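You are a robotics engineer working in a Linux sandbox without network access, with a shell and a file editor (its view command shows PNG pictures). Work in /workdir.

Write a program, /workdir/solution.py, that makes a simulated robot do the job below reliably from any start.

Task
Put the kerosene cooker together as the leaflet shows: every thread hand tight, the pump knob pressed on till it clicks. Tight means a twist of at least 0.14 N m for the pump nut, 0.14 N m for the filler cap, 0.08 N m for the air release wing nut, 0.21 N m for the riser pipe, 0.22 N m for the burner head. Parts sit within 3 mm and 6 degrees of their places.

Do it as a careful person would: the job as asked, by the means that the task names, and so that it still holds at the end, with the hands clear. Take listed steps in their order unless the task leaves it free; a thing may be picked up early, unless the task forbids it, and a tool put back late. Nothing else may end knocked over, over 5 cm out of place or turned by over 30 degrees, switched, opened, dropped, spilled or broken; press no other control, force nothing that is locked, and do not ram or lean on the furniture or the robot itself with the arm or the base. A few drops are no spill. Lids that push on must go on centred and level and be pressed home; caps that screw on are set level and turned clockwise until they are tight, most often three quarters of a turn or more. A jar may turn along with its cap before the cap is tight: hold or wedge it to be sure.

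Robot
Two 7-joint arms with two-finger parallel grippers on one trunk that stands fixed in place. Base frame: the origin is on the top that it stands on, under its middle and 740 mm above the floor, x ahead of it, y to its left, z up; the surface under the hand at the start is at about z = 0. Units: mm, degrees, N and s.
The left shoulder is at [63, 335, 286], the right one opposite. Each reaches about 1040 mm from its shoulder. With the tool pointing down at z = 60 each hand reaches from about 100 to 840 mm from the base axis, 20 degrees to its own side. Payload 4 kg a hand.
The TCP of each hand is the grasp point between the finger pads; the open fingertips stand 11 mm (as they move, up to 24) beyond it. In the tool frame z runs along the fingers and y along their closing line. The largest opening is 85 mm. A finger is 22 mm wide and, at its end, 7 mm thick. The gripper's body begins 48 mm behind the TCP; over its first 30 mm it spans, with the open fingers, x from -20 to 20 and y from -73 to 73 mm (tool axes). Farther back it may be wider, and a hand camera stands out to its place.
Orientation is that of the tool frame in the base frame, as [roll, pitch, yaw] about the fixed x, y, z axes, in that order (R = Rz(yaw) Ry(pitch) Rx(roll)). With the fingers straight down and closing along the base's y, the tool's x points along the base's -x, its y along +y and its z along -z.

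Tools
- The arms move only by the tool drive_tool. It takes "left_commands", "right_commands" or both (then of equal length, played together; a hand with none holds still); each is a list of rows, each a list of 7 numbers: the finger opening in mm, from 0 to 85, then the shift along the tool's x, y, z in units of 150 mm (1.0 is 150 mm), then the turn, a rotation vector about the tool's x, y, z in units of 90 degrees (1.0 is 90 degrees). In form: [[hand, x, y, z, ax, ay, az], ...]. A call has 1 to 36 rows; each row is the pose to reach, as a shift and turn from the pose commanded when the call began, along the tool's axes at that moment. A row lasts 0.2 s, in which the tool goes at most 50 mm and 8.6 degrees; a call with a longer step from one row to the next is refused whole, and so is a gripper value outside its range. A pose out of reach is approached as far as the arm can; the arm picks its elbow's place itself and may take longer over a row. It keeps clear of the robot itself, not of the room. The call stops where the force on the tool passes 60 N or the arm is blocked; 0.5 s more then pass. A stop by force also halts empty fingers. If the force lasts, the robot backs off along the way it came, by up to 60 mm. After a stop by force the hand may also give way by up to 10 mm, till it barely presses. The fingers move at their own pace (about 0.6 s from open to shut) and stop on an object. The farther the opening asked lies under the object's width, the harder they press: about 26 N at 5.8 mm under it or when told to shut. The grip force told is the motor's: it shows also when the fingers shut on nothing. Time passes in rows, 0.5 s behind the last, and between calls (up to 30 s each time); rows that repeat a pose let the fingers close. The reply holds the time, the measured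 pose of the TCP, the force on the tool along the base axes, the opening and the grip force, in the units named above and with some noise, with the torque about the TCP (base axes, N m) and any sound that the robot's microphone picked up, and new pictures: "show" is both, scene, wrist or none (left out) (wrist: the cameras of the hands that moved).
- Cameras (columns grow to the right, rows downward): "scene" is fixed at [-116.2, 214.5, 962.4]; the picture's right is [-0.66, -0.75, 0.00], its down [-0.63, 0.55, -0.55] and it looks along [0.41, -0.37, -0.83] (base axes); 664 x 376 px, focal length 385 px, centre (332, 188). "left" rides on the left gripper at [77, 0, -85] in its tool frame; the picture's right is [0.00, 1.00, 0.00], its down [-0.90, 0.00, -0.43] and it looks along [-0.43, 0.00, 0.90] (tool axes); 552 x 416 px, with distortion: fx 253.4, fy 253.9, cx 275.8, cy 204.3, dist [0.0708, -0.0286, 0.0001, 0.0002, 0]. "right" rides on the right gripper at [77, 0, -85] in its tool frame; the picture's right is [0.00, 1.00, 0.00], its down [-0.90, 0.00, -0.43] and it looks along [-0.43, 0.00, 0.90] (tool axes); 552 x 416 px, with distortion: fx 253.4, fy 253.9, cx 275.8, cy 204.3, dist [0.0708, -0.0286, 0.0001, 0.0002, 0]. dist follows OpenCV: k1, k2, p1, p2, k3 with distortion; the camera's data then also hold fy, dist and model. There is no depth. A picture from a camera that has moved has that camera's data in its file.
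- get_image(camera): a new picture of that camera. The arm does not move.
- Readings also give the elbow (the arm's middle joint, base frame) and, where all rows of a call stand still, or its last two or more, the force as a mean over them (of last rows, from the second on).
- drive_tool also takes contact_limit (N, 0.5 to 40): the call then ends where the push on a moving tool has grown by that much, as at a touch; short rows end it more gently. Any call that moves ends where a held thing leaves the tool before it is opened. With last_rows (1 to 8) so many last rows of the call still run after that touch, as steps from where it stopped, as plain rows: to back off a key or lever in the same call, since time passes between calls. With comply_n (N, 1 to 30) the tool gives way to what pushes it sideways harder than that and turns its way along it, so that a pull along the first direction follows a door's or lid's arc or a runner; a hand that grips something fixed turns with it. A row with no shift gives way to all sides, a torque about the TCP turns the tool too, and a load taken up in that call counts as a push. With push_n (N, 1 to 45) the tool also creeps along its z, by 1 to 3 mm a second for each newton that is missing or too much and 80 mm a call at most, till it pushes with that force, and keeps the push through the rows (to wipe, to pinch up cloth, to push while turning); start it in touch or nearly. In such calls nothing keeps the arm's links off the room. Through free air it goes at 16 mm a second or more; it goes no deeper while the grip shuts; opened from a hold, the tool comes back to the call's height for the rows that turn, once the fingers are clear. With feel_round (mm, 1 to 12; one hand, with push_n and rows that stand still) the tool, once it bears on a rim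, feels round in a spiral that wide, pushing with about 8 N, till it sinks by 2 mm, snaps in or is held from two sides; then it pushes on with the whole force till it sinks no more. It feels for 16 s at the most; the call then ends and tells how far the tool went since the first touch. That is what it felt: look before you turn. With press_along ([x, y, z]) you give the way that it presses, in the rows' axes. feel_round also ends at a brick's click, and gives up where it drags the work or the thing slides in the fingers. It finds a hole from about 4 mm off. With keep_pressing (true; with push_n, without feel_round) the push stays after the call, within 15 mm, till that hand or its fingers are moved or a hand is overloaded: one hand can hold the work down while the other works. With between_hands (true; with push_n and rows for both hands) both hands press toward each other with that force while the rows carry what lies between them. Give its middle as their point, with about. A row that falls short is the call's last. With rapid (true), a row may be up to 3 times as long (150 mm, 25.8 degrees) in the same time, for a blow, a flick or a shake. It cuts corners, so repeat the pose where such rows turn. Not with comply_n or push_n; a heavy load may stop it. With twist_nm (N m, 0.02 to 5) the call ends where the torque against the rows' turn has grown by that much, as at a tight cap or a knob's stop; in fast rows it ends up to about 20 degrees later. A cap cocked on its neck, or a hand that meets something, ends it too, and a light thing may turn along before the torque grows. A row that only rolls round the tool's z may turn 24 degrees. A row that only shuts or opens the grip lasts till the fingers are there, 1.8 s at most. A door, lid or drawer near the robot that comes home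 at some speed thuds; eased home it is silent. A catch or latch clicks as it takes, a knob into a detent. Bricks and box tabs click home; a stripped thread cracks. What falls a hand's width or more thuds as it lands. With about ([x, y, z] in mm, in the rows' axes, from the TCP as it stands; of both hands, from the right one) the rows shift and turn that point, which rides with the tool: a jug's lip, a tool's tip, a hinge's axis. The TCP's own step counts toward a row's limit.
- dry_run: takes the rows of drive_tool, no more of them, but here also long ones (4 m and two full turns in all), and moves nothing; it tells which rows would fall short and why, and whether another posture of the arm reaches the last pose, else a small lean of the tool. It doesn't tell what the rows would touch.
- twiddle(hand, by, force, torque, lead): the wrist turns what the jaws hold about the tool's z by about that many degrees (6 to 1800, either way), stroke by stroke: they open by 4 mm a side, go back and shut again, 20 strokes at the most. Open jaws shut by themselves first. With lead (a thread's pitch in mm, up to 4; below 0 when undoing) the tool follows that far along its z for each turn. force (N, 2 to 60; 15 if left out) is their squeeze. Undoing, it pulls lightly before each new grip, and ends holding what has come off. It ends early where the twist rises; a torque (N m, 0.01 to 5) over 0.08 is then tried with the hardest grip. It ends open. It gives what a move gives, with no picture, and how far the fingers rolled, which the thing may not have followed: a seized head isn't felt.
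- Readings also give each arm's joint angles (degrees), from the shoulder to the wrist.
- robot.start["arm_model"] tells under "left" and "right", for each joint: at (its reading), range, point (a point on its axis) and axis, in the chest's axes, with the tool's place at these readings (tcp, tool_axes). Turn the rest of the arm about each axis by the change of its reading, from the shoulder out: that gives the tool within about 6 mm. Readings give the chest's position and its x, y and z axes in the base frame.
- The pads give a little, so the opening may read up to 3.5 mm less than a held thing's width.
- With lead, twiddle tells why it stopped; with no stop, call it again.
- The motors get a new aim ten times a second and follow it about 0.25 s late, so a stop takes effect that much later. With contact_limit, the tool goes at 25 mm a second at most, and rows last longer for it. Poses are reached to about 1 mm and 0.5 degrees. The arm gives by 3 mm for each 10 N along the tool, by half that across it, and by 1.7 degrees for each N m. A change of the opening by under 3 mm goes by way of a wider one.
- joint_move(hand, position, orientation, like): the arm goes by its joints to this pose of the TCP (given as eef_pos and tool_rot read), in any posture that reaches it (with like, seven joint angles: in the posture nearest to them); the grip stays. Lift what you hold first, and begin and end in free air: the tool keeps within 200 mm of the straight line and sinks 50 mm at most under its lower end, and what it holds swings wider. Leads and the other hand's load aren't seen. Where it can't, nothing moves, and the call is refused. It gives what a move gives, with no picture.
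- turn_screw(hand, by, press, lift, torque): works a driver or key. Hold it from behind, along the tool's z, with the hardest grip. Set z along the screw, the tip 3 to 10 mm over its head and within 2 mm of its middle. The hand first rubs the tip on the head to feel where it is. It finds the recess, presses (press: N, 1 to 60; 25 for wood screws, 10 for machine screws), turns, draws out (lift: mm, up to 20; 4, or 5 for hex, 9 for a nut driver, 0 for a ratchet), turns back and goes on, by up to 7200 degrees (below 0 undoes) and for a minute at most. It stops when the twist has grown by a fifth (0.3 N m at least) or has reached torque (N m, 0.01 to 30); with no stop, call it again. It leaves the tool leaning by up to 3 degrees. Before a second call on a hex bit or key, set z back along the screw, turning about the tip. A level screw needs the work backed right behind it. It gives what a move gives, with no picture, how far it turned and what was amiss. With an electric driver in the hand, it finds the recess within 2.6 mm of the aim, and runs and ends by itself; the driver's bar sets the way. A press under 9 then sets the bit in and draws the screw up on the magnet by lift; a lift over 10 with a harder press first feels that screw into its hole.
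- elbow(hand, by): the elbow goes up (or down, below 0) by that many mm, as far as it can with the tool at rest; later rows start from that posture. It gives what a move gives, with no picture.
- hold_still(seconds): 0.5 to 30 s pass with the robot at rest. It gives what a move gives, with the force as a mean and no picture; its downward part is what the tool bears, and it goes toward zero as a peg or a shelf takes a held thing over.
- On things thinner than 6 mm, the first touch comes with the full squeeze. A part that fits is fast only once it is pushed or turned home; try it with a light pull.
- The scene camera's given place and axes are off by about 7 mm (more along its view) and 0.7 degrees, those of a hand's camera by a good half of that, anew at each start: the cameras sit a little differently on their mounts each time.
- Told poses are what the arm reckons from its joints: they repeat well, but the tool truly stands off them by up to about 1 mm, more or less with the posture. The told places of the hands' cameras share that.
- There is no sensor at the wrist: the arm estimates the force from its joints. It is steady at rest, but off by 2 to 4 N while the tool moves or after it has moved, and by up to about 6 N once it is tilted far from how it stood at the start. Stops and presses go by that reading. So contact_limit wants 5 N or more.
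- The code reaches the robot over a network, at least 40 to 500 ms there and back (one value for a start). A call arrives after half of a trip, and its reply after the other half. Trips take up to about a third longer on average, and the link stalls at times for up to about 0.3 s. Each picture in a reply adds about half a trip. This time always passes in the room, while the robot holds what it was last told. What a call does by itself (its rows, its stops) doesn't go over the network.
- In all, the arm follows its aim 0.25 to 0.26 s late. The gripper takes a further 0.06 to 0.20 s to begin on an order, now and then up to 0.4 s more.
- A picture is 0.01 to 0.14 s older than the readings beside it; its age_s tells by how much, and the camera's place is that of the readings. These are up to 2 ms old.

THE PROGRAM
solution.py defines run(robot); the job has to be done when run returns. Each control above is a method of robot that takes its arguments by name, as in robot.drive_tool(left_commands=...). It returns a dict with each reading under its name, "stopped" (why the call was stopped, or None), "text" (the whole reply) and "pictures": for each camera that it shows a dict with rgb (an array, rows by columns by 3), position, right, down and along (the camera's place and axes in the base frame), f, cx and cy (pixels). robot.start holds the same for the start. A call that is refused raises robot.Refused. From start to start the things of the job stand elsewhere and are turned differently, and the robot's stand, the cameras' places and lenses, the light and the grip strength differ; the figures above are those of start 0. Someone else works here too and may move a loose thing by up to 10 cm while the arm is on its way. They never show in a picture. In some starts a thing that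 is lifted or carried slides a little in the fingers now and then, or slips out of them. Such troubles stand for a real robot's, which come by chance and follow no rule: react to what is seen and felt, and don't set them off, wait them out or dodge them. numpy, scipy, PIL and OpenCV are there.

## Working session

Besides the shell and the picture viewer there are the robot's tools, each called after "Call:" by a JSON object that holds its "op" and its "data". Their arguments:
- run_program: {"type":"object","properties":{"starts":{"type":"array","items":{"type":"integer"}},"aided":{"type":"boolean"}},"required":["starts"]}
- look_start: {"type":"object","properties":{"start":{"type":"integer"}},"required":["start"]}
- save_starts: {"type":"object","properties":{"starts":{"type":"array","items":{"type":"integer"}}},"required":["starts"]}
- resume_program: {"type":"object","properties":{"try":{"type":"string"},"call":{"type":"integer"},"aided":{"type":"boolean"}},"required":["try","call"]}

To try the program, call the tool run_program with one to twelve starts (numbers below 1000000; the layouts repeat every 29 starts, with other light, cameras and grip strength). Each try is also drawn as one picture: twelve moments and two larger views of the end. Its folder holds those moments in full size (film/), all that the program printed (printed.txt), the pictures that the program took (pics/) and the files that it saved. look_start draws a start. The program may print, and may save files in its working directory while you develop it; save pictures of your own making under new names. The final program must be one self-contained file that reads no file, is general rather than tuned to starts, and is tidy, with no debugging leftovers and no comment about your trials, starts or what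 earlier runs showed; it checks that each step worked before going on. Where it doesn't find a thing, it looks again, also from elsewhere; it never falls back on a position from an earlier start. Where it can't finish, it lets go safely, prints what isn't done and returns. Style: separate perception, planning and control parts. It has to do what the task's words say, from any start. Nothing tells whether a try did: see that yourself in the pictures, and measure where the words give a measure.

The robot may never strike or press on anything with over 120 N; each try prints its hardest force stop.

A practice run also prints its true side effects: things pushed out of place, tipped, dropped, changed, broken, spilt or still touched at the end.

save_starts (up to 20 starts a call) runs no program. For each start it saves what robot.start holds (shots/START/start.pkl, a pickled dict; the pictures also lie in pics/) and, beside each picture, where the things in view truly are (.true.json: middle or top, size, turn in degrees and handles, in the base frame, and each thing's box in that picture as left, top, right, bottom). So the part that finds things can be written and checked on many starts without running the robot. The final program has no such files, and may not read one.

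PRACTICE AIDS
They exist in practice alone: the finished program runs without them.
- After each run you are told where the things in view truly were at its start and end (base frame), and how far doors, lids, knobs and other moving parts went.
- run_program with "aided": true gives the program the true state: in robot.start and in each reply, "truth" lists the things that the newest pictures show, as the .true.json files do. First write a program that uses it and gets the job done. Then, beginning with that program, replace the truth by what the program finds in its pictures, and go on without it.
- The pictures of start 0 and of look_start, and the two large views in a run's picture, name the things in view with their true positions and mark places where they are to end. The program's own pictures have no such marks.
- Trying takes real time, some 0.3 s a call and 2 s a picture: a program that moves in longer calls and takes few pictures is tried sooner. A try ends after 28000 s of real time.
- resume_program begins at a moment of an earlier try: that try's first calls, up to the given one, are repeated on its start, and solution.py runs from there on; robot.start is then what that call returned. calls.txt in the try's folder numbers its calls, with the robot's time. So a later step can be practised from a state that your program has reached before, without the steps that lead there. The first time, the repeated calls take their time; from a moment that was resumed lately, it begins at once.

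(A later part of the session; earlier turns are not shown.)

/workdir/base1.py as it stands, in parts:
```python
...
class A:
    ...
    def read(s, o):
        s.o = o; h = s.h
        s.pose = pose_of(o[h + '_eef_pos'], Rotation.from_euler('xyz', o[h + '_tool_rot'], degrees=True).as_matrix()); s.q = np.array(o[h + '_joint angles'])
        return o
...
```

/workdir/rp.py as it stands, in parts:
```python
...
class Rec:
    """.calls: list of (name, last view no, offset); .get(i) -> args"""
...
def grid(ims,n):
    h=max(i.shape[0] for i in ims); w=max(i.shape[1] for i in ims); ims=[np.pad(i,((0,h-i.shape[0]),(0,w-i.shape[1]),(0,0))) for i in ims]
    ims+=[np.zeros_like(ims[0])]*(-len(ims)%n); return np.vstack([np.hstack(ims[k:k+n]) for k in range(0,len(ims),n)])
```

```bash
cd /workdir && grep -n "" runs/024_start69/log.txt | cut -c1-200 | sed -n '/air release/,$p' | head -150
```

```text
145: 579.0 #170 == air release wing nut cpu 106 mem 333 01:26:10
146: 579.0 #170   plan ('R', np.float64(6.2), 'lean 16', (array([ 550., -580.,    0.]), 0)) 1.2s
147: 587.7 #171   went right [ 154.9 -534.5  145.6] 1 tres 0.0 [-61.  16.   4. 126.   0.  54.   4.]
148: 590.2 #173   find_again v59  wing nut q0.52 n298 [ 137.  -503.9   13.8] t0.0 moved [ 0.  -0.2 -0.1]  1.1s
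149: 590.2 #173   followed  wing nut q0.52 n298 [ 137.  -503.9   13.8] t0.0 4
150: 593.7 #175   find_again v60  wing nut q0.47 n302 [ 137.1 -503.9   13.7] t0.0 moved [ 0.1  0.1 -0.1]  0.9s
151: 593.7 #175   find_again v60  wing nut q0.38 n94 [ 137.4 -503.9   13.8] t0.0 moved [ 0.3  0.1 -0. ]  0.3s
152: 593.7 #175   followed  wing nut q0.52 n302 [ 137.1 -503.9   13.7] t0.0 4
153: 597.9 #176   probe 10 False left 0.6 part  [0.1, 0.3, 1.3]
154: 600.7 #178   lifted 25.6 32.8 [ 6.3 -0.  29.4]
155: 608.4 #180   went right [ 551.8 -581.    75. ] 2 tres 0.0 [-28.  58.  -0.  59.  -0.  80.  -2.]
156: 609.3 #181   find_in_hand v61 q0.78 n82 d[-2.1 -0.2  1. ] r[ 0. -2. -0.] at [ 548.4 -578.8   58.6]  0.2s
157: 612.9 #183   probe 6 True left 5.3 part [ 550.1 -580.7   -0.4] [-0.5, -0.6, 0.7]
158: 615.3 #185   plan ('R', np.float64(2.0), 'lean 0', None) 0.5s
159: 621.3 #186   went right [ 550.  -580.   158.1] 1 tres 0.0 [-27.  40.   0.  77.  -0.  63.  87.]
160: 623.3 #188   find_again v62  wing nut q0.56 n79 [ 552.4 -581.3   14. ] t0.0 moved [ 2.4 -1.3 -0. ]  0.2s
161: 623.3 #188   followed  wing nut q1.00 n79 [ 552.4 -581.3   14. ] t0.0 1
162: 625.9 #190   find_again v63  wing nut q0.61 n167 [ 552.4 -581.3   14. ] t0.0 moved [ 0.  0. -0.]  0.5s
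163: 625.9 #190   followed  wing nut q1.00 n167 [ 552.4 -581.3   14. ] t0.0 2
164: 629.4 #191   probe 10 False left 0.8 part  [0.7, -0.6, 1.7]
165: 632.0 #193   lifted 3.8 37.4 [-0.7 -0.  38.1]
166: 637.6 #195   went right [ 314.7 -278.6  156.1] 2 tres 0.0 [ 11.   8.  -0. 132.  -0.  41.  95.]
167: 638.5 #196   find_in_hand v64 q0.03 n10 d[-0. -0. -0.] r[ 0. -0.  0.] at [ 314.9 -279.5  132.2]  0.2s
168: 638.5 #196   find_cooker v64 q0.54 n552 d[0.3 0.  0. ] at [ 369.2 -264.4    0. ] -75.1  0.1s
169: 641.2 #198   find_in_hand v65 q0.44 n39 d[ 0.1 -0.  15.5] r[-0.  0. -0.] at [ 315.5 -278.5   98.6]  0.2s
170: 641.2 #198   find_cooker v65 q0.52 n556 d[-0.2 -0.2  0.1] at [ 369.1 -264.6    0.1] -75.1  0.1s
171: 645.8 #200   went right [ 314.8 -278.4  171.8] 2 tres 0.0 [ 10.   5.  -1. 130.   0.  44.  93.]
172: 646.7 #201   find_in_hand v66 q0.33 n84 d[11.1  0.1 14.4] r[-0.  15.1 -0. ] at [ 312.6 -272.4  117.1]  0.2s
173: 646.7 #201   find_cooker v66 q0.54 n515 d[ 0.1  0.1 -0.1] at [ 369.2 -264.5    0.1] -75.2  0.1s
174: 649.0 #202   went left [271.8 117.8 335. ] 1 tres 0.0 [ 41.  -1.  -3. 103.  -0.  78.   0.]
175: 653.5 #204   went right [ 313.  -271.4  186.4] 2 tres 0.0 [ 28.   6.  -3. 128.  19.  52.  62.]
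176: 654.3 #205   find_in_hand v67 q0.27 n99 d[17.1  0.  13.3] r[-0.   9.7  0. ] at [ 312.3 -268.2  114.4]  0.2s
177: 654.3 #205   find_cooker v67 q0.48 n644 d[-0.2  0.4  0. ] at [ 369.  -264.1    0.1] -75.1  0.1s
178: 656.4 #206   went left [319.5 179.9 335. ] 1 tres 0.0 [ 34.  -1.   4. 103.  -0.  79.   0.]
179: 660.5 #208   went right [ 312.5 -269.8  203.4] 2 tres 0.0 [ 38.   8.  -2. 126.  26.  60.  48.]
180: 661.4 #209   find_in_hand v68 q0.27 n88 d[-22.5  -0.1  17.5] r[  0.  -17.4  -0. ] at [ 320.9 -301.4  125. ]  0.2s
181: 661.4 #209   find_cooker v68 q0.46 n544 d[ 0.1 -0.2 -0. ] at [ 369.1 -264.3    0. ] -75.0  0.1s
182: 661.4 #209 SETBACK it can't be lined up None align<insert<mount
183: 667.7 #211   went right [ 549.8 -585.6  144.6] 2 tres 0.0 [-28.  41.  -0.  77.   0.  62.  88.]
184: 668.6 #212   find_in_hand v69 q0.23 n44 d[-27.5   0.   -7.1] r[ -0.  -19.7  -0. ] at [ 540.1 -602.3   66.2]  0.2s
185: 672.3 #214   probe 6 False left 0.2 part [ 552.8 -581.5   -5.4] [-0.5, 0.1, 0.5]
186: 674.9 #216   plan ('R', np.float64(5.5), 'lean 0', (array([ 550., -580.,    0.]), 0)) 0.9s
187: 680.7 #217   went right [ 542.3 -598.5  154.7] 1 tres 0.0 [-33.  40.   1.  77.  -9.  63.   8.]
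188: 682.9 #219   find_again v70  wing nut q0.59 n65 [ 550.3 -584.7   14.5] t4.6 moved [-1.2 -1.9 -0.1]  0.3s
189: 682.9 #219   followed  wing nut q1.00 n65 [ 550.3 -584.7   14.5] t4.6 1
190: 685.5 #221   find_again v71  wing nut q0.60 n156 [ 550.  -585.    14.3] t2.6 moved [-0.2 -0.3 -0.3]  0.4s
191: 685.5 #221   followed  wing nut q1.00 n156 [ 550.  -585.    14.3] t2.6 2
192: 688.7 #222   probe 10 False left 0.7 part  [0.0, 0.6, 1.4]
193: 691.4 #224   lifted 25.9 35.9 [-0.4 -0.  36.2]
194: 692.5 #225   went right [ 550.3 -580.2   81.2] 1 tres 0.0 [-24.  45.   5.  82.  -5.  53.   1.]
195: 693.4 #226   find_in_hand v72 q0.73 n77 d[0. 0. 0.] r[-0. -0.  0.] at [ 550.2 -580.    59.2]  0.2s
196: 696.8 #228   probe 6 True left 6.5 part [ 550.  -579.8    0.5] [-0.1, -1.1, 0.9]
197: 699.2 #230   plan ('R', np.float64(3.4), 'lean 0', None) 0.6s
198: 705.1 #231   went right [ 550.  -580.   158.1] 1 tres 0.0 [-27.  40.   0.  77.   0.  63.  87.]
199: 707.3 #233   find_again v73  wing nut q0.57 n80 [ 550.5 -579.9   14. ] t0.0 moved [ 0.5  0.1 -0. ]  0.3s
200: 707.3 #233   followed  wing nut q1.00 n80 [ 550.5 -579.9   14. ] t0.0 1
201: 709.9 #235   find_again v74  wing nut q0.61 n156 [ 550.5 -579.8   14. ] t0.0 moved [-0.   0.1 -0. ]  0.7s
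202: 709.9 #235   followed  wing nut q1.00 n156 [ 550.5 -579.8   14. ] t0.0 2
203: 713.5 #236   probe 10 False left 0.8 part  [0.4, -1.0, 1.0]
204: 716.1 #238   lifted 3.8 36.7 [-0.7 -0.  38.3]
205: 722.1 #240   went right [ 315.5 -278.3  156.4] 2 tres 0.0 [ 10.   8.  -0. 132.  -0.  41.  34.]
206: 723.0 #241   find_in_hand v75 q0.37 n20 d[0.  0.  4.7] r[-0.  0.  0.] at [ 314.9 -278.7  127.8]  0.2s
207: 723.0 #241   find_cooker v75 q0.45 n663 d[-0.1 -0.1 -0. ] at [ 369.1 -264.4    0. ] -75.0  0.1s
208: 725.5 #243   find_in_hand v76 q0.73 n38 d[10.8 -0.1 -4.7] r[ 0.  17.4 -0. ] at [ 319.6 -273.9  117.9]  0.2s
209: 725.5 #243   find_cooker v76 q0.45 n634 d[-0.1  0.1  0.1] at [ 369.  -264.2    0.1] -74.9  0.1s
210: 730.6 #245   went right [ 315.4 -277.2  157.6] 2 tres 0.0 [ 25.  15.  -2. 124.  17.  53.  36.]
211: 731.5 #246   find_in_hand v77 q0.26 n38 d[-0. -0. -0.] r[ 0. -0. -0.] at [ 314.6 -278.8  131.8]  0.2s
212: 731.5 #246   find_cooker v77 q0.45 n626 d[ 0.  -0.1 -0. ] at [ 369.  -264.3    0.1] -75.0  0.1s
213: 734.1 #248   find_in_hand v78 q0.17 n38 d[0. 0. 0.] r[-0.  0.  0.] at [ 314.6 -279.1  114.3]  0.2s
214: 734.1 #248   find_cooker v78 q0.44 n618 d[-0.1 -0.2  0.1] at [ 368.9 -264.5    0.1] -75.0  0.1s
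215: 737.8 #250   probe 6 True left 4.4 part [ 314.2 -279.1   84.4] [-1.7, -0.5, 2.9]
216: 745.3 #252   stroke 180/2160  twist -0.03 [ 316.1 -280.8  123.9] [ 29.  -55.2]
217: 749.9 #253 SETBACK the fingers lost it between two strokes [ 314.8 -279.    92. ] take_hold<tighten<screw_home<mount
218: 753.4 #256   find_cooker v79 q0.47 n587 d[ 0.4 -0.  -0.2] at [ 369.3 -264.6   -0. ] -75.1  0.1s
219: 753.4 #256   find_on_cooker v79  wing nut q0.26 n89 [ 315.1 -279.3  100.2] t0.2 d[-0.1 -0.2  0.2]  0.2s
220: 764.5 #259   went right [ 314.8 -279.   184. ] 1 tres 0.0 [ 12.   4.   1. 129.  -0.  48.   0.]
221: 766.8 #261   find_cooker v80 q0.48 n579 d[0.  0.3 0.1] at [ 369.3 -264.3    0. ] -74.9  0.1s
222: 766.8 #261   find_on_cooker v80  wing nut q0.27 n171 [ 314.2 -278.5  100.5] t0.8 d[-0.8  0.3  0.4]  0.2s
223: 774.4 #262   went right [ 314.8 -279.   184. ] 1 tres 0.0 [  4.   4.  -7. 128.   1.  48. 119.]
224: 775.3 #263   find_cooker v81 q0.50 n649 d[-0.2  0.2 -0. ] at [ 369.1 -264.1    0. ] -75.1  0.1s
225: 775.3 #263   find_on_cooker v81  wing nut q0.28 n264 [ 315.1 -278.3   99.7] t0.3 d[ 0.1  0.2 -0.3]  0.3s
226: 789.0 #264   went right [ 314.8 -279.   184. ] 1 tres 0.0 [  17.    4.    6.  129.   -0.   48. -119.]
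227: 789.9 #265   find_cooker v82 q0.50 n648 d[ 0.3 -0.  -0. ] at [ 369.4 -264.1   -0. ] -75.0  0.1s
228: 789.9 #265   find_on_cooker v82  wing nut q0.26 n356 [ 315.2 -278.3   99.5] t0.2 d[-0.1  0.3 -0.5]  0.4s
229: 792.1 #266   went right [ 315.4 -278.6  174.6] 1 tres 0.0 [ 15.   5.   5. 130.  -0.  45. -96.]
230: 796.1 #268   probe 10 False left 0.9 part  [0.1, 0.6, 0.6]
231: 797.5 #269 SETBACK the fingers lost it between two strokes [ 315.4 -278.6   92. ] take_hold<screw_home<mount
232: 801.1 #272   find_cooker v83 q0.50 n508 d[-0.6 -0.6  0.1] at [ 368.9 -264.7    0. ] -74.6  0.1s
233: 801.1 #272   find_on_cooker v83  wing nut q0.18 n91 [ 314.6 -279.7   99.9] t0.3 d[-0.2 -0.1 -0.1]  0.2s
234: 802.8 #273   went right [ 315.4 -278.6  184. ] 1 tres 0.0 [  12.    4.    0.  129.   -0.   48. -120.]
235: 805.2 #275   find_cooker v84 q0.50 n647 d[ 0.5  0.4 -0.1] at [ 369.3 -264.3   -0. ] -75.1  0.1s
236: 805.2 #275   find_on_cooker v84  wing nut q0.16 n171 [ 314.7 -279.2   99.7] t0.3 d[-0.4 -0.4 -0.3]  0.2s
237: 812.8 #276   went right [ 315.4 -278.6  184. ] 1 tres 0.0 [  4.   4.  -7. 128.   1.  48.  -1.]
238: 813.7 #277   find_cooker v85 q0.48 n580 d[0.1 0.3 0. ] at [ 369.4 -264.     0. ] -74.9  0.1s
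239: 813.7 #277   find_on_cooker v85  wing nut q0.19 n272 [ 315.  -279.6  100.1] t0.4 d[-0.3 -0.9  0. ]  0.4s
240: 821.5 #278   went right [ 315.4 -278.6  184. ] 1 tres 0.0 [  4.   4.  -8. 128.   1.  48. 119.]
241: 822.4 #279   find_cooker v86 q0.49 n649 d[-0.  -0.3  0. ] at [ 369.4 -264.2    0. ] -75.1  0.1s
242: 822.4 #279   find_on_cooker v86  wing nut q0.22 n346 [ 315.4 -279.2   99.5] t0.1 d[ 0.2 -0.5 -0.5]  0.4s
243: 825.4 #281   find_cooker v87 q0.49 n596 d[-0.1 -0.1 -0. ] at [ 369.3 -264.3    0. ] -75.1  0.1s
244: 825.4 #281   find_on_cooker v87  wing nut q0.19 n74 [ 315.2 -278.7  100. ] t0.1 d[-0.   0.1 -0.1]  0.2s
245: 827.0 #282   went right [ 315.3 -278.7  184. ] 1 tres 0.0 [  4.   4.  -8. 129.   0.  47. 120.]
246: 827.9 #283   find_cooker v88 q0.49 n647 d[ 0. -0.  0.] at [ 369.4 -264.3    0. ] -75.0  0.1s
247: 827.9 #283   find_on_cooker v88  wing nut q0.29 n163 [ 315.  -278.3   99.6] t0.3 d[-0.4  0.5 -0.4]  0.2s
248: 835.4 #284   went right [ 315.3 -278.7  184. ] 1 tres 0.0 [ 10.   4.  -1. 128.  -0.  48.   1.]
249: 836.3 #285   find_cooker v89 q0.49 n580 d[-0.1  0.2  0. ] at [ 369.3 -264.1    0. ] -74.9  0.1s
250: 836.3 #285   find_on_cooker v89  wing nut q0.27 n242 [ 315.  -278.3   99.7] t0.2 d[-0.2  0.3 -0.4]  0.2s
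251: 843.7 #286   went right [ 315.3 -278.7  184. ] 1 tres 0.0 [  16.    4.    6.  129.   -1.   48. -119.]
252: 844.6 #287   find_cooker v90 q0.50 n649 d[ 0.2 -0.5 -0. ] at [ 369.5 -264.6   -0. ] -75.1  0.1s
253: 844.6 #287   find_on_cooker v90  wing nut q0.25 n331 [ 315.4 -278.9   99.5] t0.2 d[ 0.   0.1 -0.5]  0.4s
254: 844.6 #287 SEARCH air release wing nut [ 315.4 -278.6   92. ]
255: 846.7 #288   went right [ 315.4 -278.6  210. ] 1 tres 0.0 [  17.    1.    6.  125.    0.   54. -120.]
256: 854.7 #290   went right [ 315.4 -278.6  210. ] 1 tres 0.0 [ 14.   1.   3. 125.  -0.  54.   0.]
257: 855.6 #291   small 3.0s 
258:       wing nut q0.31 n12 [ 350.8 -175.9    6.3] t99.6
259: 860.5 #292   went right [ 350.8 -175.9  130. ] 1 tres 0.0 [ 28.  19.   0. 123.  -0.  39.   1.]
260: 861.3 #293   find_again v93  wing nut q0.15 n42 [ 374.4 -182.1   14. ] t0.0 moved [23.6 -6.2  7.7]  0.3s
261: 868.9 #294   went right [ 350.8 -175.9  130. ] 1 tres 0.0 [ 27.  18.  -1. 123.   1.  38. 119.]
262: 869.8 #295   find_again v94  wing nut q0.17 n110 [ 368.6 -181.    14. ] t0.0 moved [17.7 -5.   7.7]  0.7s
263: 869.8 #295   scrutiny  wing nut q0.31 n12 [ 350.8 -175.9    6.3] t99.6 -> None None 
264: 869.8 #295   small 3.1s
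265: 880.8 #296   went right [ 341.1 -259.9  315. ] 1 tres 0.0 [ 22.  -2.   8. 107.   0.  75.  -0.]
266: 886.8 #298   went right [ 341.1 -259.9  315. ] 1 tres 0.0 [ 23.  -2.   9. 107.   0.  75.  80.]
267: 892.4 #300   went right [ 341.1 -259.9  315. ] 1 tres 0.0 [ 24.  -2.  10. 107.   0.  75. 150.]
268: 906.0 #302   went right [ 341.1 -259.9  315. ] 1 tres 0.0 [ 16.  -2.   2. 107.   0.  75. -80.]
269: 911.5 #304   went right [ 341.1 -259.9  315. ] 1 tres 0.0 [  14.   -2.    0.  107.    0.   75. -150.]
270: 912.4 #305   small 9.3s 
271:       wing nut q0.37 n154 [ 220.8 -442.8   13.8] t103.9
272: 925.1 #306   went right [ 272.7 -479.2  130. ] 1 tres 0.0 [ -34.   11.    1.  134.   -0.   34. -119.]
273: 926.0 #307   find_again v100  wing nut q0.28 n77 [ 216.6 -430.5   14.2] t104.1 moved [-4.2 12.3  0.4]  0.3s
274: 933.5 #308   went right [ 272.7 -479.2  130. ] 1 tres 0.0 [-36.  11.  -1. 134.   0.  35.  -0.]
275: 934.3 #309   find_again v101  wing nut q0.36 n151 [ 221.9 -428.4   14.6] t105.1 moved [ 1.1 14.4  0.8]  0.6s
276: 942.0 #310   went right [ 272.7 -479.2  130. ] 1 tres 0.0 [-37.  11.  -2. 134.   1.  35. 119.]
277: 942.9 #311   find_again v102  wing nut q0.29 n267 [ 221.5 -443.5   14.3] t107.8 moved [ 0.7 -0.7  0.5]  0.9s
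278: 942.9 #311   scrutiny  wing nut q0.37 n154 [ 220.8 -442.8   13.8] t103.9 -> None None 
279: 942.9 #311   small 8.1s 
280:       wing nut q0.27 n197 [ 380.6 -385.6   22.8] t9.7
281: 954.1 #312   went right [ 380.6 -385.6  130. ] 1 tres 0.0 [-11.  18.  -2. 124.   1.  38. 119.]
282: 955.0 #313   find_again v103  wing nut q0.23 n78 [ 395.9 -383.3   21.3] t18.6 moved [15.3  2.3 -1.5]  0.4s
283: 970.6 #315   went right [ 380.6 -385.6  130. ] 2 tres 0.0 [ -10.   18.    1.  124.   -1.   38. -119.]
284: 971.5 #316   find_again v104  wing nut q0.11 n170 [ 396.  -383.2   21.5] t18.5 moved [15.4  2.4 -1.3]  0.9s
285: 971.5 #316   scrutiny  wing nut q0.27 n197 [ 380.6 -385.6   22.8] t9.7 -> None None 
286: 971.5 #316   small 9.8s 
287:       wing nut q0.26 n184 [ 213.5 -402.4   13.8] t104.2
288: 984.0 #317   went right [ 295.  -440.7  130. ] 1 tres 0.0 [ -26.   11.    0.  134.   -0.   34. -120.]
289: 984.9 #318   find_again v105  wing nut q0.21 n87 [ 221.1 -416.8   14.2] t102.0 moved [  7.6 -14.3   0.4]  0.4s
290: 992.4 #319   went right [ 295.  -440.7  130. ] 1 tres 0.0 [-27.  11.  -2. 134.   0.  34.  -0.]
291: 993.3 #320   find_again v106  wing nut q0.25 n152 [ 224.1 -417.    14.5] t100.6 moved [ 10.6 -14.5   0.7]  0.7s
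292:1001.1 #321   went right [ 295.  -440.7  130. ] 1 tres 0.0 [-28.  11.  -3. 134.   1.  34. 119.]
293:1001.9 #322   find_again v107  wing nut q0.18 n253 [ 212.3 -404.8   11.2] t109.0 moved [-1.2 -2.3 -2.6]  1.0s
294:1001.9 #322   scrutiny  wing nut q0.26 n184 [ 213.5 -402.4   13.8] t104.2 -> None None 
```

```bash
cd /workdir && cat rp.py && ls runs/024_start69 | head && ls runs/024_start69/pics | sed -n 60,100p | tr '\n' ' '
```

```text
# replay loader for runs/*/rec.pkl
exec(open('pre.py').read())
class _U(pickle.Unpickler):
    def persistent_load(s,p):
        return {'kind':lambda:next(k for k in globals().values() if isinstance(k,Kind) and k.name==p[1]),'class':lambda:globals()[p[1]],'robot':lambda:None,'view':lambda:s.rec.view(*p[1:])}[p[0]]()
    def find_class(s,m,n): return globals()[n] if n in globals() and isinstance(globals()[n],type) and globals()[n].__module__==__name__ else super().find_class(m,n)
class Rec:
    """.calls: list of (name, last view no, offset); .get(i) -> args"""
    def __init__(s,run):
        s.f=open(f'runs/{run}/rec.pkl','rb'); s.raw={}; s.calls=[]; s.states={}; s.lazy=True; last=-1
        while True:
            at=s.f.tell()
            try: r=s._load(s.f)
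            except (EOFError,pickle.UnpicklingError): break
            if r[0]=='view': s.raw[r[1]]=r; last=r[1]
            elif r[0]=='call': s.calls.append((r[1],last,at))
            elif r[0]=='state': s.states[r[1]]=r
        s.lazy=False
    def _load(s,f): u=_U(f); u.rec=s; return u.load()
    def view(s,no,mount=None,table=None):
        if s.lazy: s.__dict__.setdefault('lens',{})[no]=(mount,table); return None
        _,_,side,p,tool,width,truth,t=s.raw[no]
        if mount is None: mount,table=s.lens[max([k for k in s.lens if s.raw[k][2]==side],key=lambda k:-abs(k-no))]
        lens=Lens(np.array(mount)); lens.table=None if table is None else np.float32(table)
        v=View({**p,'rgb':cv2.imdecode(np.frombuffer(p['rgb'],np.uint8),1)},lens,tool,width).mask_fingers(); v.no=no; v.truth=truth; v.side=side; v.t=t; return v
    def args(s,name,no):
        at=next(a for n,l,a in s.calls if n==name and l==no); s.f.seek(at); return s._load(s.f)[2]
    def nos(s,name): return [l for n,l,a in s.calls if n==name]
    def job(s,k):
        import io; return s._load(io.BytesIO(s.states[k][3]))
def true_near(v,kind,p):
    c=[t for t in v.truth or [] if t['name']==kind.name]
    return min(c,key=lambda t:np.linalg.norm(np.array(t['centre'])-p),default=None)
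def grid(ims,n):
    h=max(i.shape[0] for i in ims); w=max(i.shape[1] for i in ims); ims=[np.pad(i,((0,h-i.shape[0]),(0,w-i.shape[1]),(0,0))) for i in ims]
    ims+=[np.zeros_like(ims[0])]*(-len(ims)%n); return np.vstack([np.hstack(ims[k:k+n]) for k in range(0,len(ims),n)])
calls.txt
film
film.png
log.txt
pics
printed.txt
rec.pkl
solution.py
091_right.png 093_right.json 093_right.png 097_right.json 097_right.png 099_right.json 099_right.png 106_right.json 106_right.png 108_right.json 108_right.png 113_right.json 113_right.png 117_right.json 117_right.png 120_right.json 120_right.png 123_right.json 123_right.png 126_right.json 126_right.png 128_right.json 128_right.png 132_right.json 132_right.png 134_right.json 134_right.png 139_right.json 139_right.png 141_right.json 141_right.png 144_right.json 144_right.png 148_right.json 148_right.png 150_right.json 150_right.png 155_right.json 155_right.png 157_right.json 157_right.png 
```

```bash
cd /workdir && grep -n "" runs/024_start69/log.txt | cut -c1-170 | sed -n '1,145p' | grep -v "went" | cut -c1-200
```

```text
1:   0.0 #0 pid 17866 /workdir/runs/024_start69 01:11:30
7:  76.5 #27   large tank q0.40 n1887 [ 369.2 -264.5   56.5] t0.0 5.5s
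17: 147.9 #45   large rts board q0.65 n1232 [ 330.3 -525.1    4. ] t0.0 0.9s
18: 147.9 #45   large od holder q0.51 n1085 [110.4 -37.   20. ] t0.0 0.9s
19: 147.9 #45   rods ['ooker leg q0.00 n0 [ 118.1 -140.7  105.5] t0.0', 'ooker leg q0.39 n213 [114.2 -88.7 105.5] t0.1', 'ooker leg q0.41 n388 [110.7 -36.3 105.5] t0.4', 
20: 147.9 #45   large n support q0.57 n3009 [409.   36.1  11. ] t0.0 1.2s
29: 216.4 #59   large rts board q0.65 n1228 [ 330.2 -524.6    4. ] t0.0 1.3s
30: 216.4 #59   large od holder q0.37 n1080 [111.4 -35.6  20. ] t0.0 1.1s
31: 216.4 #59   large n support q0.40 n2901 [411.7  34.2  11. ] t0.0 2.3s
32: 216.4 #59   small 50.3s 
33:      pump knob q0.74 n129 [ 108.6 -632.7   12.5] t0.0 
34:      ming dish q0.56 n516 [ 533.6 -449.5    6.2] t0.0 
35:      urner cap q0.55 n136 [ 291.  -730.2   10.4] t0.0 
36:      pump nut q0.54 n226 [ 221.1 -250.3    7.4] t0.0 
37:      iser pipe q0.54 n321 [ 216.2 -604.8   39.5] t0.0 
38:      rner head q0.49 n511 [ 383.6 -549.8   34. ] t0.0 
39:      urner cap q0.48 n227 [ 147.9 -283.9   14.5] t0.0 
40:      re washer q0.48 n160 [ 220.1 -436.3   17.5] t0.0 
41:      iller cap q0.45 n202 [ 129.  -406.6    8.5] t0.0 
42:       wing nut q0.35 n137 [ 137.5 -506.2   14. ] t0.0
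44: 250.3 #61   find_again v23 rner head q0.57 n262 [ 383.4 -551.3   34.1] t0.0 moved [-0.3 -1.5  0. ]  1.0s
45: 250.3 #61   scrutiny rner head q0.49 n511 [ 383.6 -549.8   34. ] t0.0 -> rner head q0.57 n262 [ 383.4 -551.3   34.1] t0.0 1 
46: 250.3 #61   scrutiny urner cap q0.48 n227 [ 147.9 -283.9   14.5] t0.0 -> urner cap q0.48 n227 [ 147.9 -283.9   14.5] t0.0 0 
48: 254.4 #63   find_again v24 re washer q0.55 n78 [ 219.3 -437.2   17.5] t0.0 moved [-0.8 -1.   0. ]  0.1s
49: 254.4 #63   scrutiny re washer q0.48 n160 [ 220.1 -436.3   17.5] t0.0 -> re washer q0.55 n78 [ 219.3 -437.2   17.5] t0.0 1 
50: 254.4 #63   scrutiny iller cap q0.45 n202 [ 129.  -406.6    8.5] t0.0 -> iller cap q0.45 n202 [ 129.  -406.6    8.5] t0.0 0 
52: 258.0 #65   find_again v25  wing nut q0.33 n80 [ 136.6 -503.9   14. ] t0.0 moved [-0.9  2.3  0. ]  0.3s
54: 266.4 #67   find_again v26  wing nut q0.51 n160 [ 136.9 -503.8   13.9] t0.0 moved [-0.6  2.4 -0.1]  0.6s
56: 274.9 #69   find_again v27  wing nut q0.51 n239 [ 137.  -503.8   13.9] t0.0 moved [-0.6  2.5 -0.1]  0.9s
57: 274.9 #69   scrutiny  wing nut q0.35 n137 [ 137.5 -506.2   14. ] t0.0 ->  wing nut q0.51 n239 [ 137.  -503.8   13.9] t0.0 3 
58: 274.9 #69 == fibre washer cpu 76 mem 332 01:20:16
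59: 274.9 #69   plan ('R', np.float64(7.3), 'lean 16', None) 2.1s
61: 286.4 #72   find_again v28 re washer q0.60 n148 [ 219.2 -437.4   17.5] t0.0 moved [-0.1 -0.1  0.1]  0.1s
62: 286.4 #72   followed re washer q0.60 n148 [ 219.2 -437.4   17.5] t0.0 2
63: 289.0 #74   find_again v29 re washer q0.62 n250 [ 219.2 -437.5   17.6] t0.0 moved [ 0.  -0.1  0.1]  0.2s
64: 289.0 #74   followed re washer q0.62 n250 [ 219.2 -437.5   17.6] t0.0 3
65: 292.0 #75   probe 10 False left 0.7 part  [1.7, 1.3, 2.3]
66: 294.9 #77   lifted 25.0 40.4 [ 6.7  0.  23.3]
68: 302.0 #80   find_in_hand v30 q0.61 n98 d[-0.2 -0.1 -0.1] r[ 0. -0. -0.] at [ 369.4 -264.3  120.9]  0.2s
69: 302.0 #80   find_cooker v30 q0.47 n492 d[-0.1 -0.1  0. ] at [ 369.2 -264.5    0. ] -74.9  0.1s
70: 304.6 #82   find_in_hand v31 q0.61 n98 d[-0. -0.  0.] r[ 0. -0. -0.] at [ 369.2 -264.6  102.4]  0.2s
71: 304.6 #82   find_cooker v31 q0.44 n467 d[-0.2  0.   0.1] at [ 369.1 -264.4    0.2] -75.0  0.1s
72: 308.1 #84   probe 6 True left 6.9 part [ 368.9 -264.1   87.4] [-0.3, 1.4, 3.6]
73: 311.5 #87   find_cooker v32 q0.47 n532 d[-0.1  0.1 -0.1] at [ 369.  -264.3    0. ] -74.9  0.1s
74: 311.5 #87   find_on_cooker v32 re washer q0.49 n89 [ 368.9 -264.    88.3] t0.3 d[-0.1  0.3  0.8]  0.1s
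75: 311.5 #87 == pump plunger cpu 80 mem 333 01:21:08
76: 311.5 #87 SEARCH pump plunger None
93: 423.2 #119   large od holder q0.64 n227 [112.3 -36.7  20. ] t0.0 1.1s
94: 423.2 #119   rods ['p plunger q0.42 n113 [ 120.  -140.2   46. ] t0.4', 'ooker leg q0.50 n308 [115.1 -89.3 105.5] t0.1', 'ooker leg q0.40 n209 [110.9 -36.2 105.5] t0.5
95: 423.2 #119   stray p plunger q0.30 n132 [ 185.9 -618.    13.7] t93.0 4.5s
97: 438.7 #123   find_again v45 p plunger q0.23 n116 [ 184.4 -617.7   13.7] t93.0 moved [-1.5  0.4 -0. ]  0.1s
99: 446.8 #125   stray p plunger q0.20 n229 [ 185.7 -621.9   13.8] t93.0 1.8s
100: 446.8 #125   find_again v46 p plunger q0.20 n229 [ 185.7 -621.9   13.8] t93.0 moved [-0.2 -3.9  0.1]  1.9s
102: 456.7 #127   stray p plunger q0.22 n345 [ 184.  -620.4   13.8] t93.0 2.4s
103: 456.7 #127   find_again v47 p plunger q0.22 n345 [ 184.  -620.4   13.8] t93.0 moved [-2.  -2.4  0.1]  2.5s
104: 456.7 #127   scrutiny p plunger q0.30 n132 [ 185.9 -618.    13.7] t93.0 -> None None 
105: 456.7 #127   plan ('L', np.float64(2.4), 'lean 8', None) 1.1s
107: 471.9 #131   find_again v48 p plunger q0.28 n46 [ 116.3 -138.6   45.8] t5.0 moved [-3.7  1.6 -0.2]  0.1s
108: 471.9 #131   followed None None
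109: 471.9 #131 SETBACK it isn't where it was seen [ 120.  -140.2   46. ] confirm<take
110: 471.9 #131 SEARCH pump plunger [ 120.  -140.2   46. ]
113: 491.6 #136   large od holder q0.49 n461 [111.1 -35.5  20. ] t0.0 0.4s
114: 491.6 #136   rods ['p plunger q0.46 n86 [ 118.6 -139.    46. ] t1.7', 'ooker leg q0.36 n242 [115.  -88.4 105.5] t1.0', 'ooker leg q0.31 n110 [108.5 -37.  105.5] t1.1
115: 491.6 #136   stray p plunger q0.20 n185 [ 141.8 -120.8   80. ] t0.0 2.2s
116: 491.6 #136   plan ('L', np.float64(3.9), 'lean 8', None) 2.6s
118: 505.1 #139   find_again v51 p plunger q0.36 n46 [ 118.3 -139.5   46. ] t1.7 moved [-0.4 -0.6  0. ]  0.1s
119: 505.1 #139   followed p plunger q0.46 n46 [ 118.3 -139.5   46. ] t1.7 1
120: 507.6 #141   find_again v52 p plunger q0.36 n103 [ 118.7 -140.4   46. ] t2.1 moved [ 0.5 -0.9 -0. ]  0.1s
121: 507.6 #141   find_again v52 p plunger q0.35 n57 [ 118.2 -140.7   46. ] t2.0 moved [-0.  -1.2 -0. ]  0.0s
122: 507.6 #141   followed p plunger q0.46 n103 [ 118.7 -140.4   46. ] t2.1 2
123: 510.5 #142   probe 10 False left 0.8 part  [-1.4, -0.4, 0.4]
124: 514.7 #144   lifted 6.1 39.4 [ 9.5 -0.  82.3]
126: 522.5 #146   find_in_hand v53 q0.43 n92 d[0.  0.2 0. ] r[-0.  0.  0.] at [ 382.9 -316.1  177.3]  0.3s
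127: 522.5 #146   find_cooker v53 q0.48 n449 d[-1.  -0.6 -0. ] at [ 368.  -264.9   -0. ] -74.9  0.1s
128: 525.3 #148   find_in_hand v54 q0.49 n98 d[0.7 0.3 5.2] r[-0.  0.  0.] at [ 382.9 -317.3  155.2]  0.3s
129: 525.3 #148   find_cooker v54 q0.47 n459 d[ 0.3 -0.3  0. ] at [ 368.3 -265.2   -0. ] -74.9  0.1s
131: 532.6 #151   find_in_hand v55 q0.51 n98 d[0.1 0.2 0. ] r[-0.  0.  0.] at [ 382.5 -317.1  177.8]  0.3s
132: 532.6 #151   find_cooker v55 q0.48 n442 d[-0.3  0.2  0. ] at [ 368. -265.   -0.] -74.8  0.1s
133: 535.3 #153   find_in_hand v56 q0.53 n98 d[0.1 0.  0. ] r[ 0.  0. -0.] at [ 382.4 -316.6  159.9]  0.2s
134: 535.3 #153   find_cooker v56 q0.49 n461 d[ 0.2 -0.1 -0. ] at [ 368.3 -265.1   -0. ] -74.9  0.1s
135: 541.7 #155   probe 6 False left 3.1 part [ 382.5 -317.7   75.1] [-0.7, -0.3, 2.9]
136: 549.6 #158   probe 6 False left 2.9 part [ 382.4 -320.    75. ] [0.1, 0.4, 3.9]
137: 554.5 #161   probe 6 True left 38.7 part [ 381.9 -316.   109.7] [0.7, -1.1, 0.9]
138: 561.9 #164   probe 6 True left 3.8 part [ 382.4 -321.2   75.2] [1.3, -0.6, 1.1]
139: 565.3 #167   find_cooker v57 q0.48 n471 d[-0.4  0.5 -0. ] at [ 367.8 -264.6   -0. ] -74.6  0.1s
140: 565.3 #167   find_on_cooker v57 p plunger q0.31 n70 [ 382.5 -316.4  117.7] t0.4 d[ 0.2  0.1 -0.2]  0.1s
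143: 579.0 #170   find_cooker v58 q0.47 n568 d[1.1 0.2 0. ] at [ 368.9 -264.4    0. ] -74.6  0.1s
144: 579.0 #170   find_on_cooker v58 p plunger q0.40 n146 [ 382.9 -316.3  117.9] t0.1 d[-0.4  0.  -0.1]  0.1s
145: 579.0 #170 == air release wing nut cpu 106 mem 333 01:26:10
```

```bash
cd /workdir && cat > v1.py <<'E'
import sys
exec(open('rp.py').read())
R=Rec(sys.argv[1]); nos=list(map(int,sys.argv[2].split(',')))
x0,y0,x1,y1=map(int,sys.argv[3].split(',')) if len(sys.argv)>3 else (0,0,552,416)
sc=float(sys.argv[4]) if len(sys.argv)>4 else 1
ims=[]
for n in nos:
    p=R.raw[n][3]; im=cv2.imdecode(np.frombuffer(p['rgb'],np.uint8),1)[y0:y1,x0:x1]
    im=cv2.resize(im,None,fx=sc,fy=sc,interpolation=cv2.INTER_CUBIC); cv2.putText(im,str(n),(5,20),0,0.7,(255,255,0),2); ims.append(im)
Image.fromarray(grid(ims,int(sys.argv[5]) if len(sys.argv)>5 else 4)).save('/tmp/v.png')
E
python v1.py 024_start69 63,64,65,66,67,68,74,75,76,77,78,79 196,150,356,330 2.5 4
```

```text
Traceback (most recent call last):
  File "/workdir/v1.py", line 10, in <module>
    Image.fromarray(grid(ims,int(sys.argv[5]) if len(sys.argv)>5 else 4)).save('/tmp/v.png')
    ^^^^^
NameError: name 'Image' is not defined. Did you mean: 'ndimage'?
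```

View /tmp/v.png

```text
The path /tmp/v.png does not exist. Please provide a valid path.
```

```bash
cd /workdir && sed -i 's/^import sys/import sys\nfrom PIL import Image/' v1.py && python v1.py 024_start69 63,64,65,66,67,68,74,75,76,77,78,79 176,150,376,350 2 4
```

```text
(no output)
```

View /tmp/v.png

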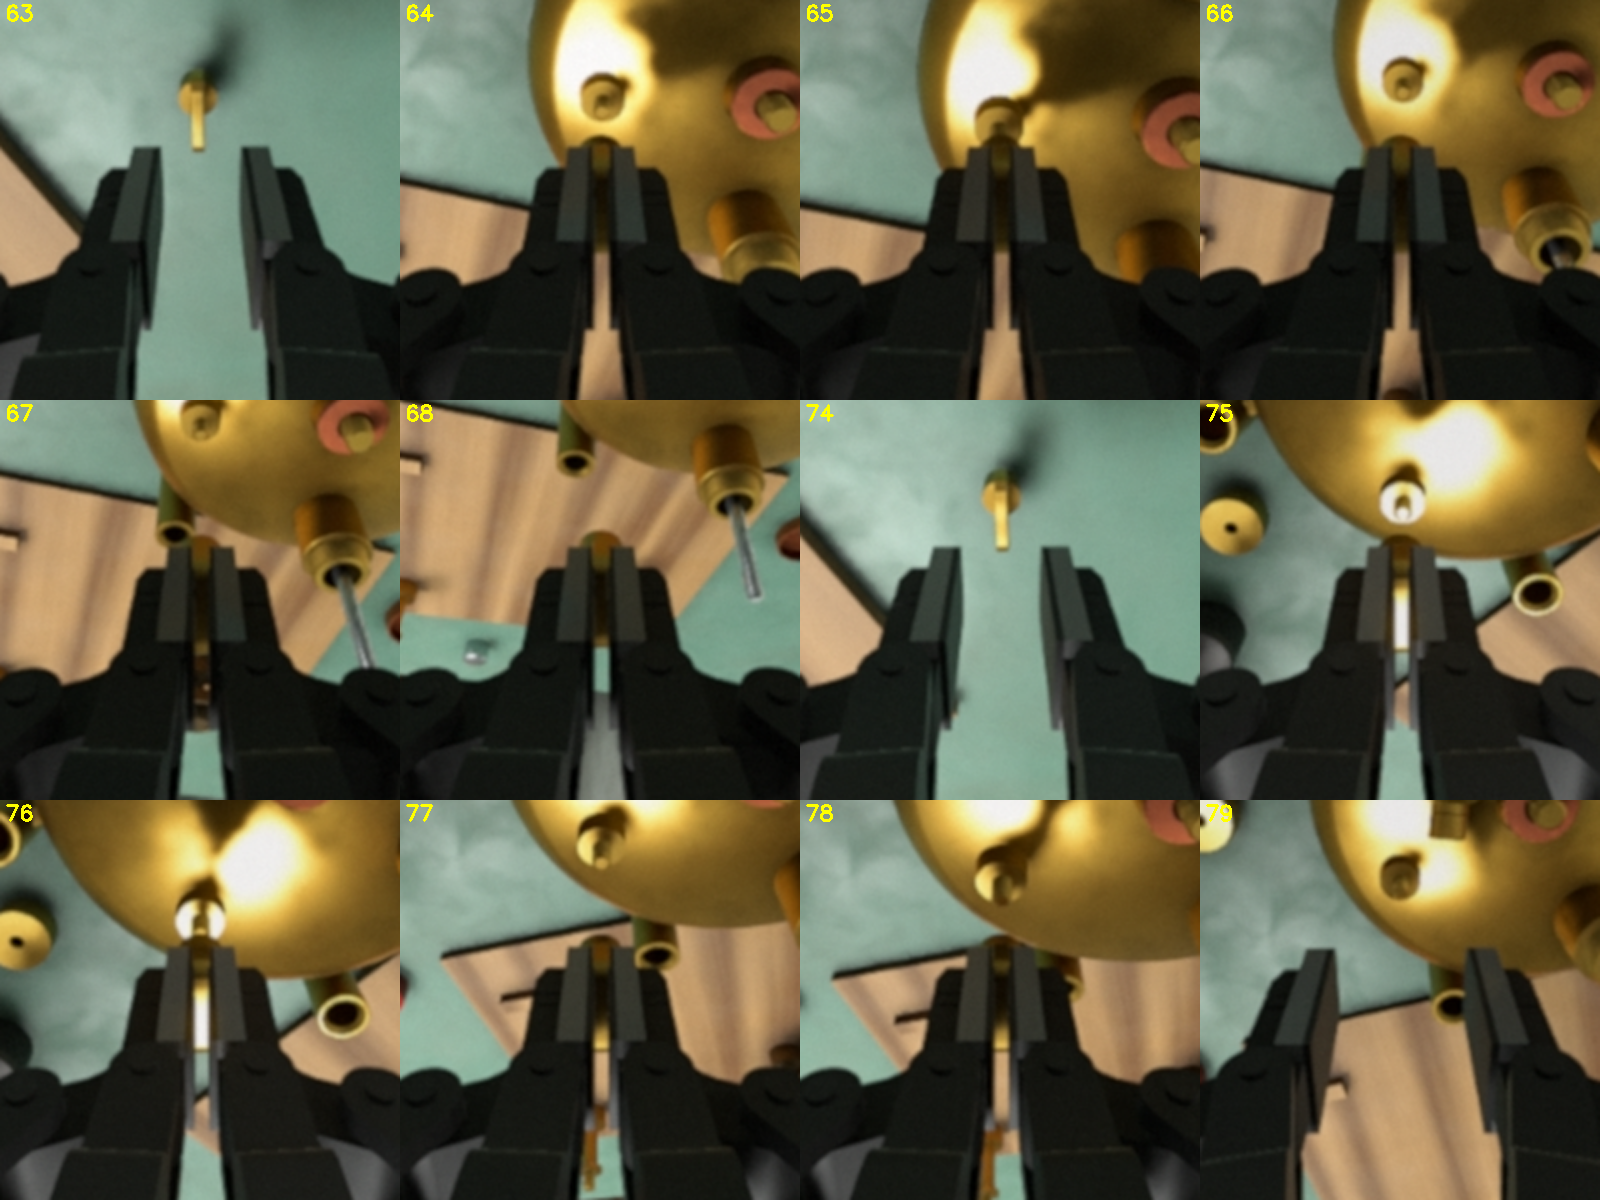

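```bash
cd /workdir && python v1.py 024_start76 37,47,51,52,53,54 146,80,406,340 2 3
```

```text
(no output)
```

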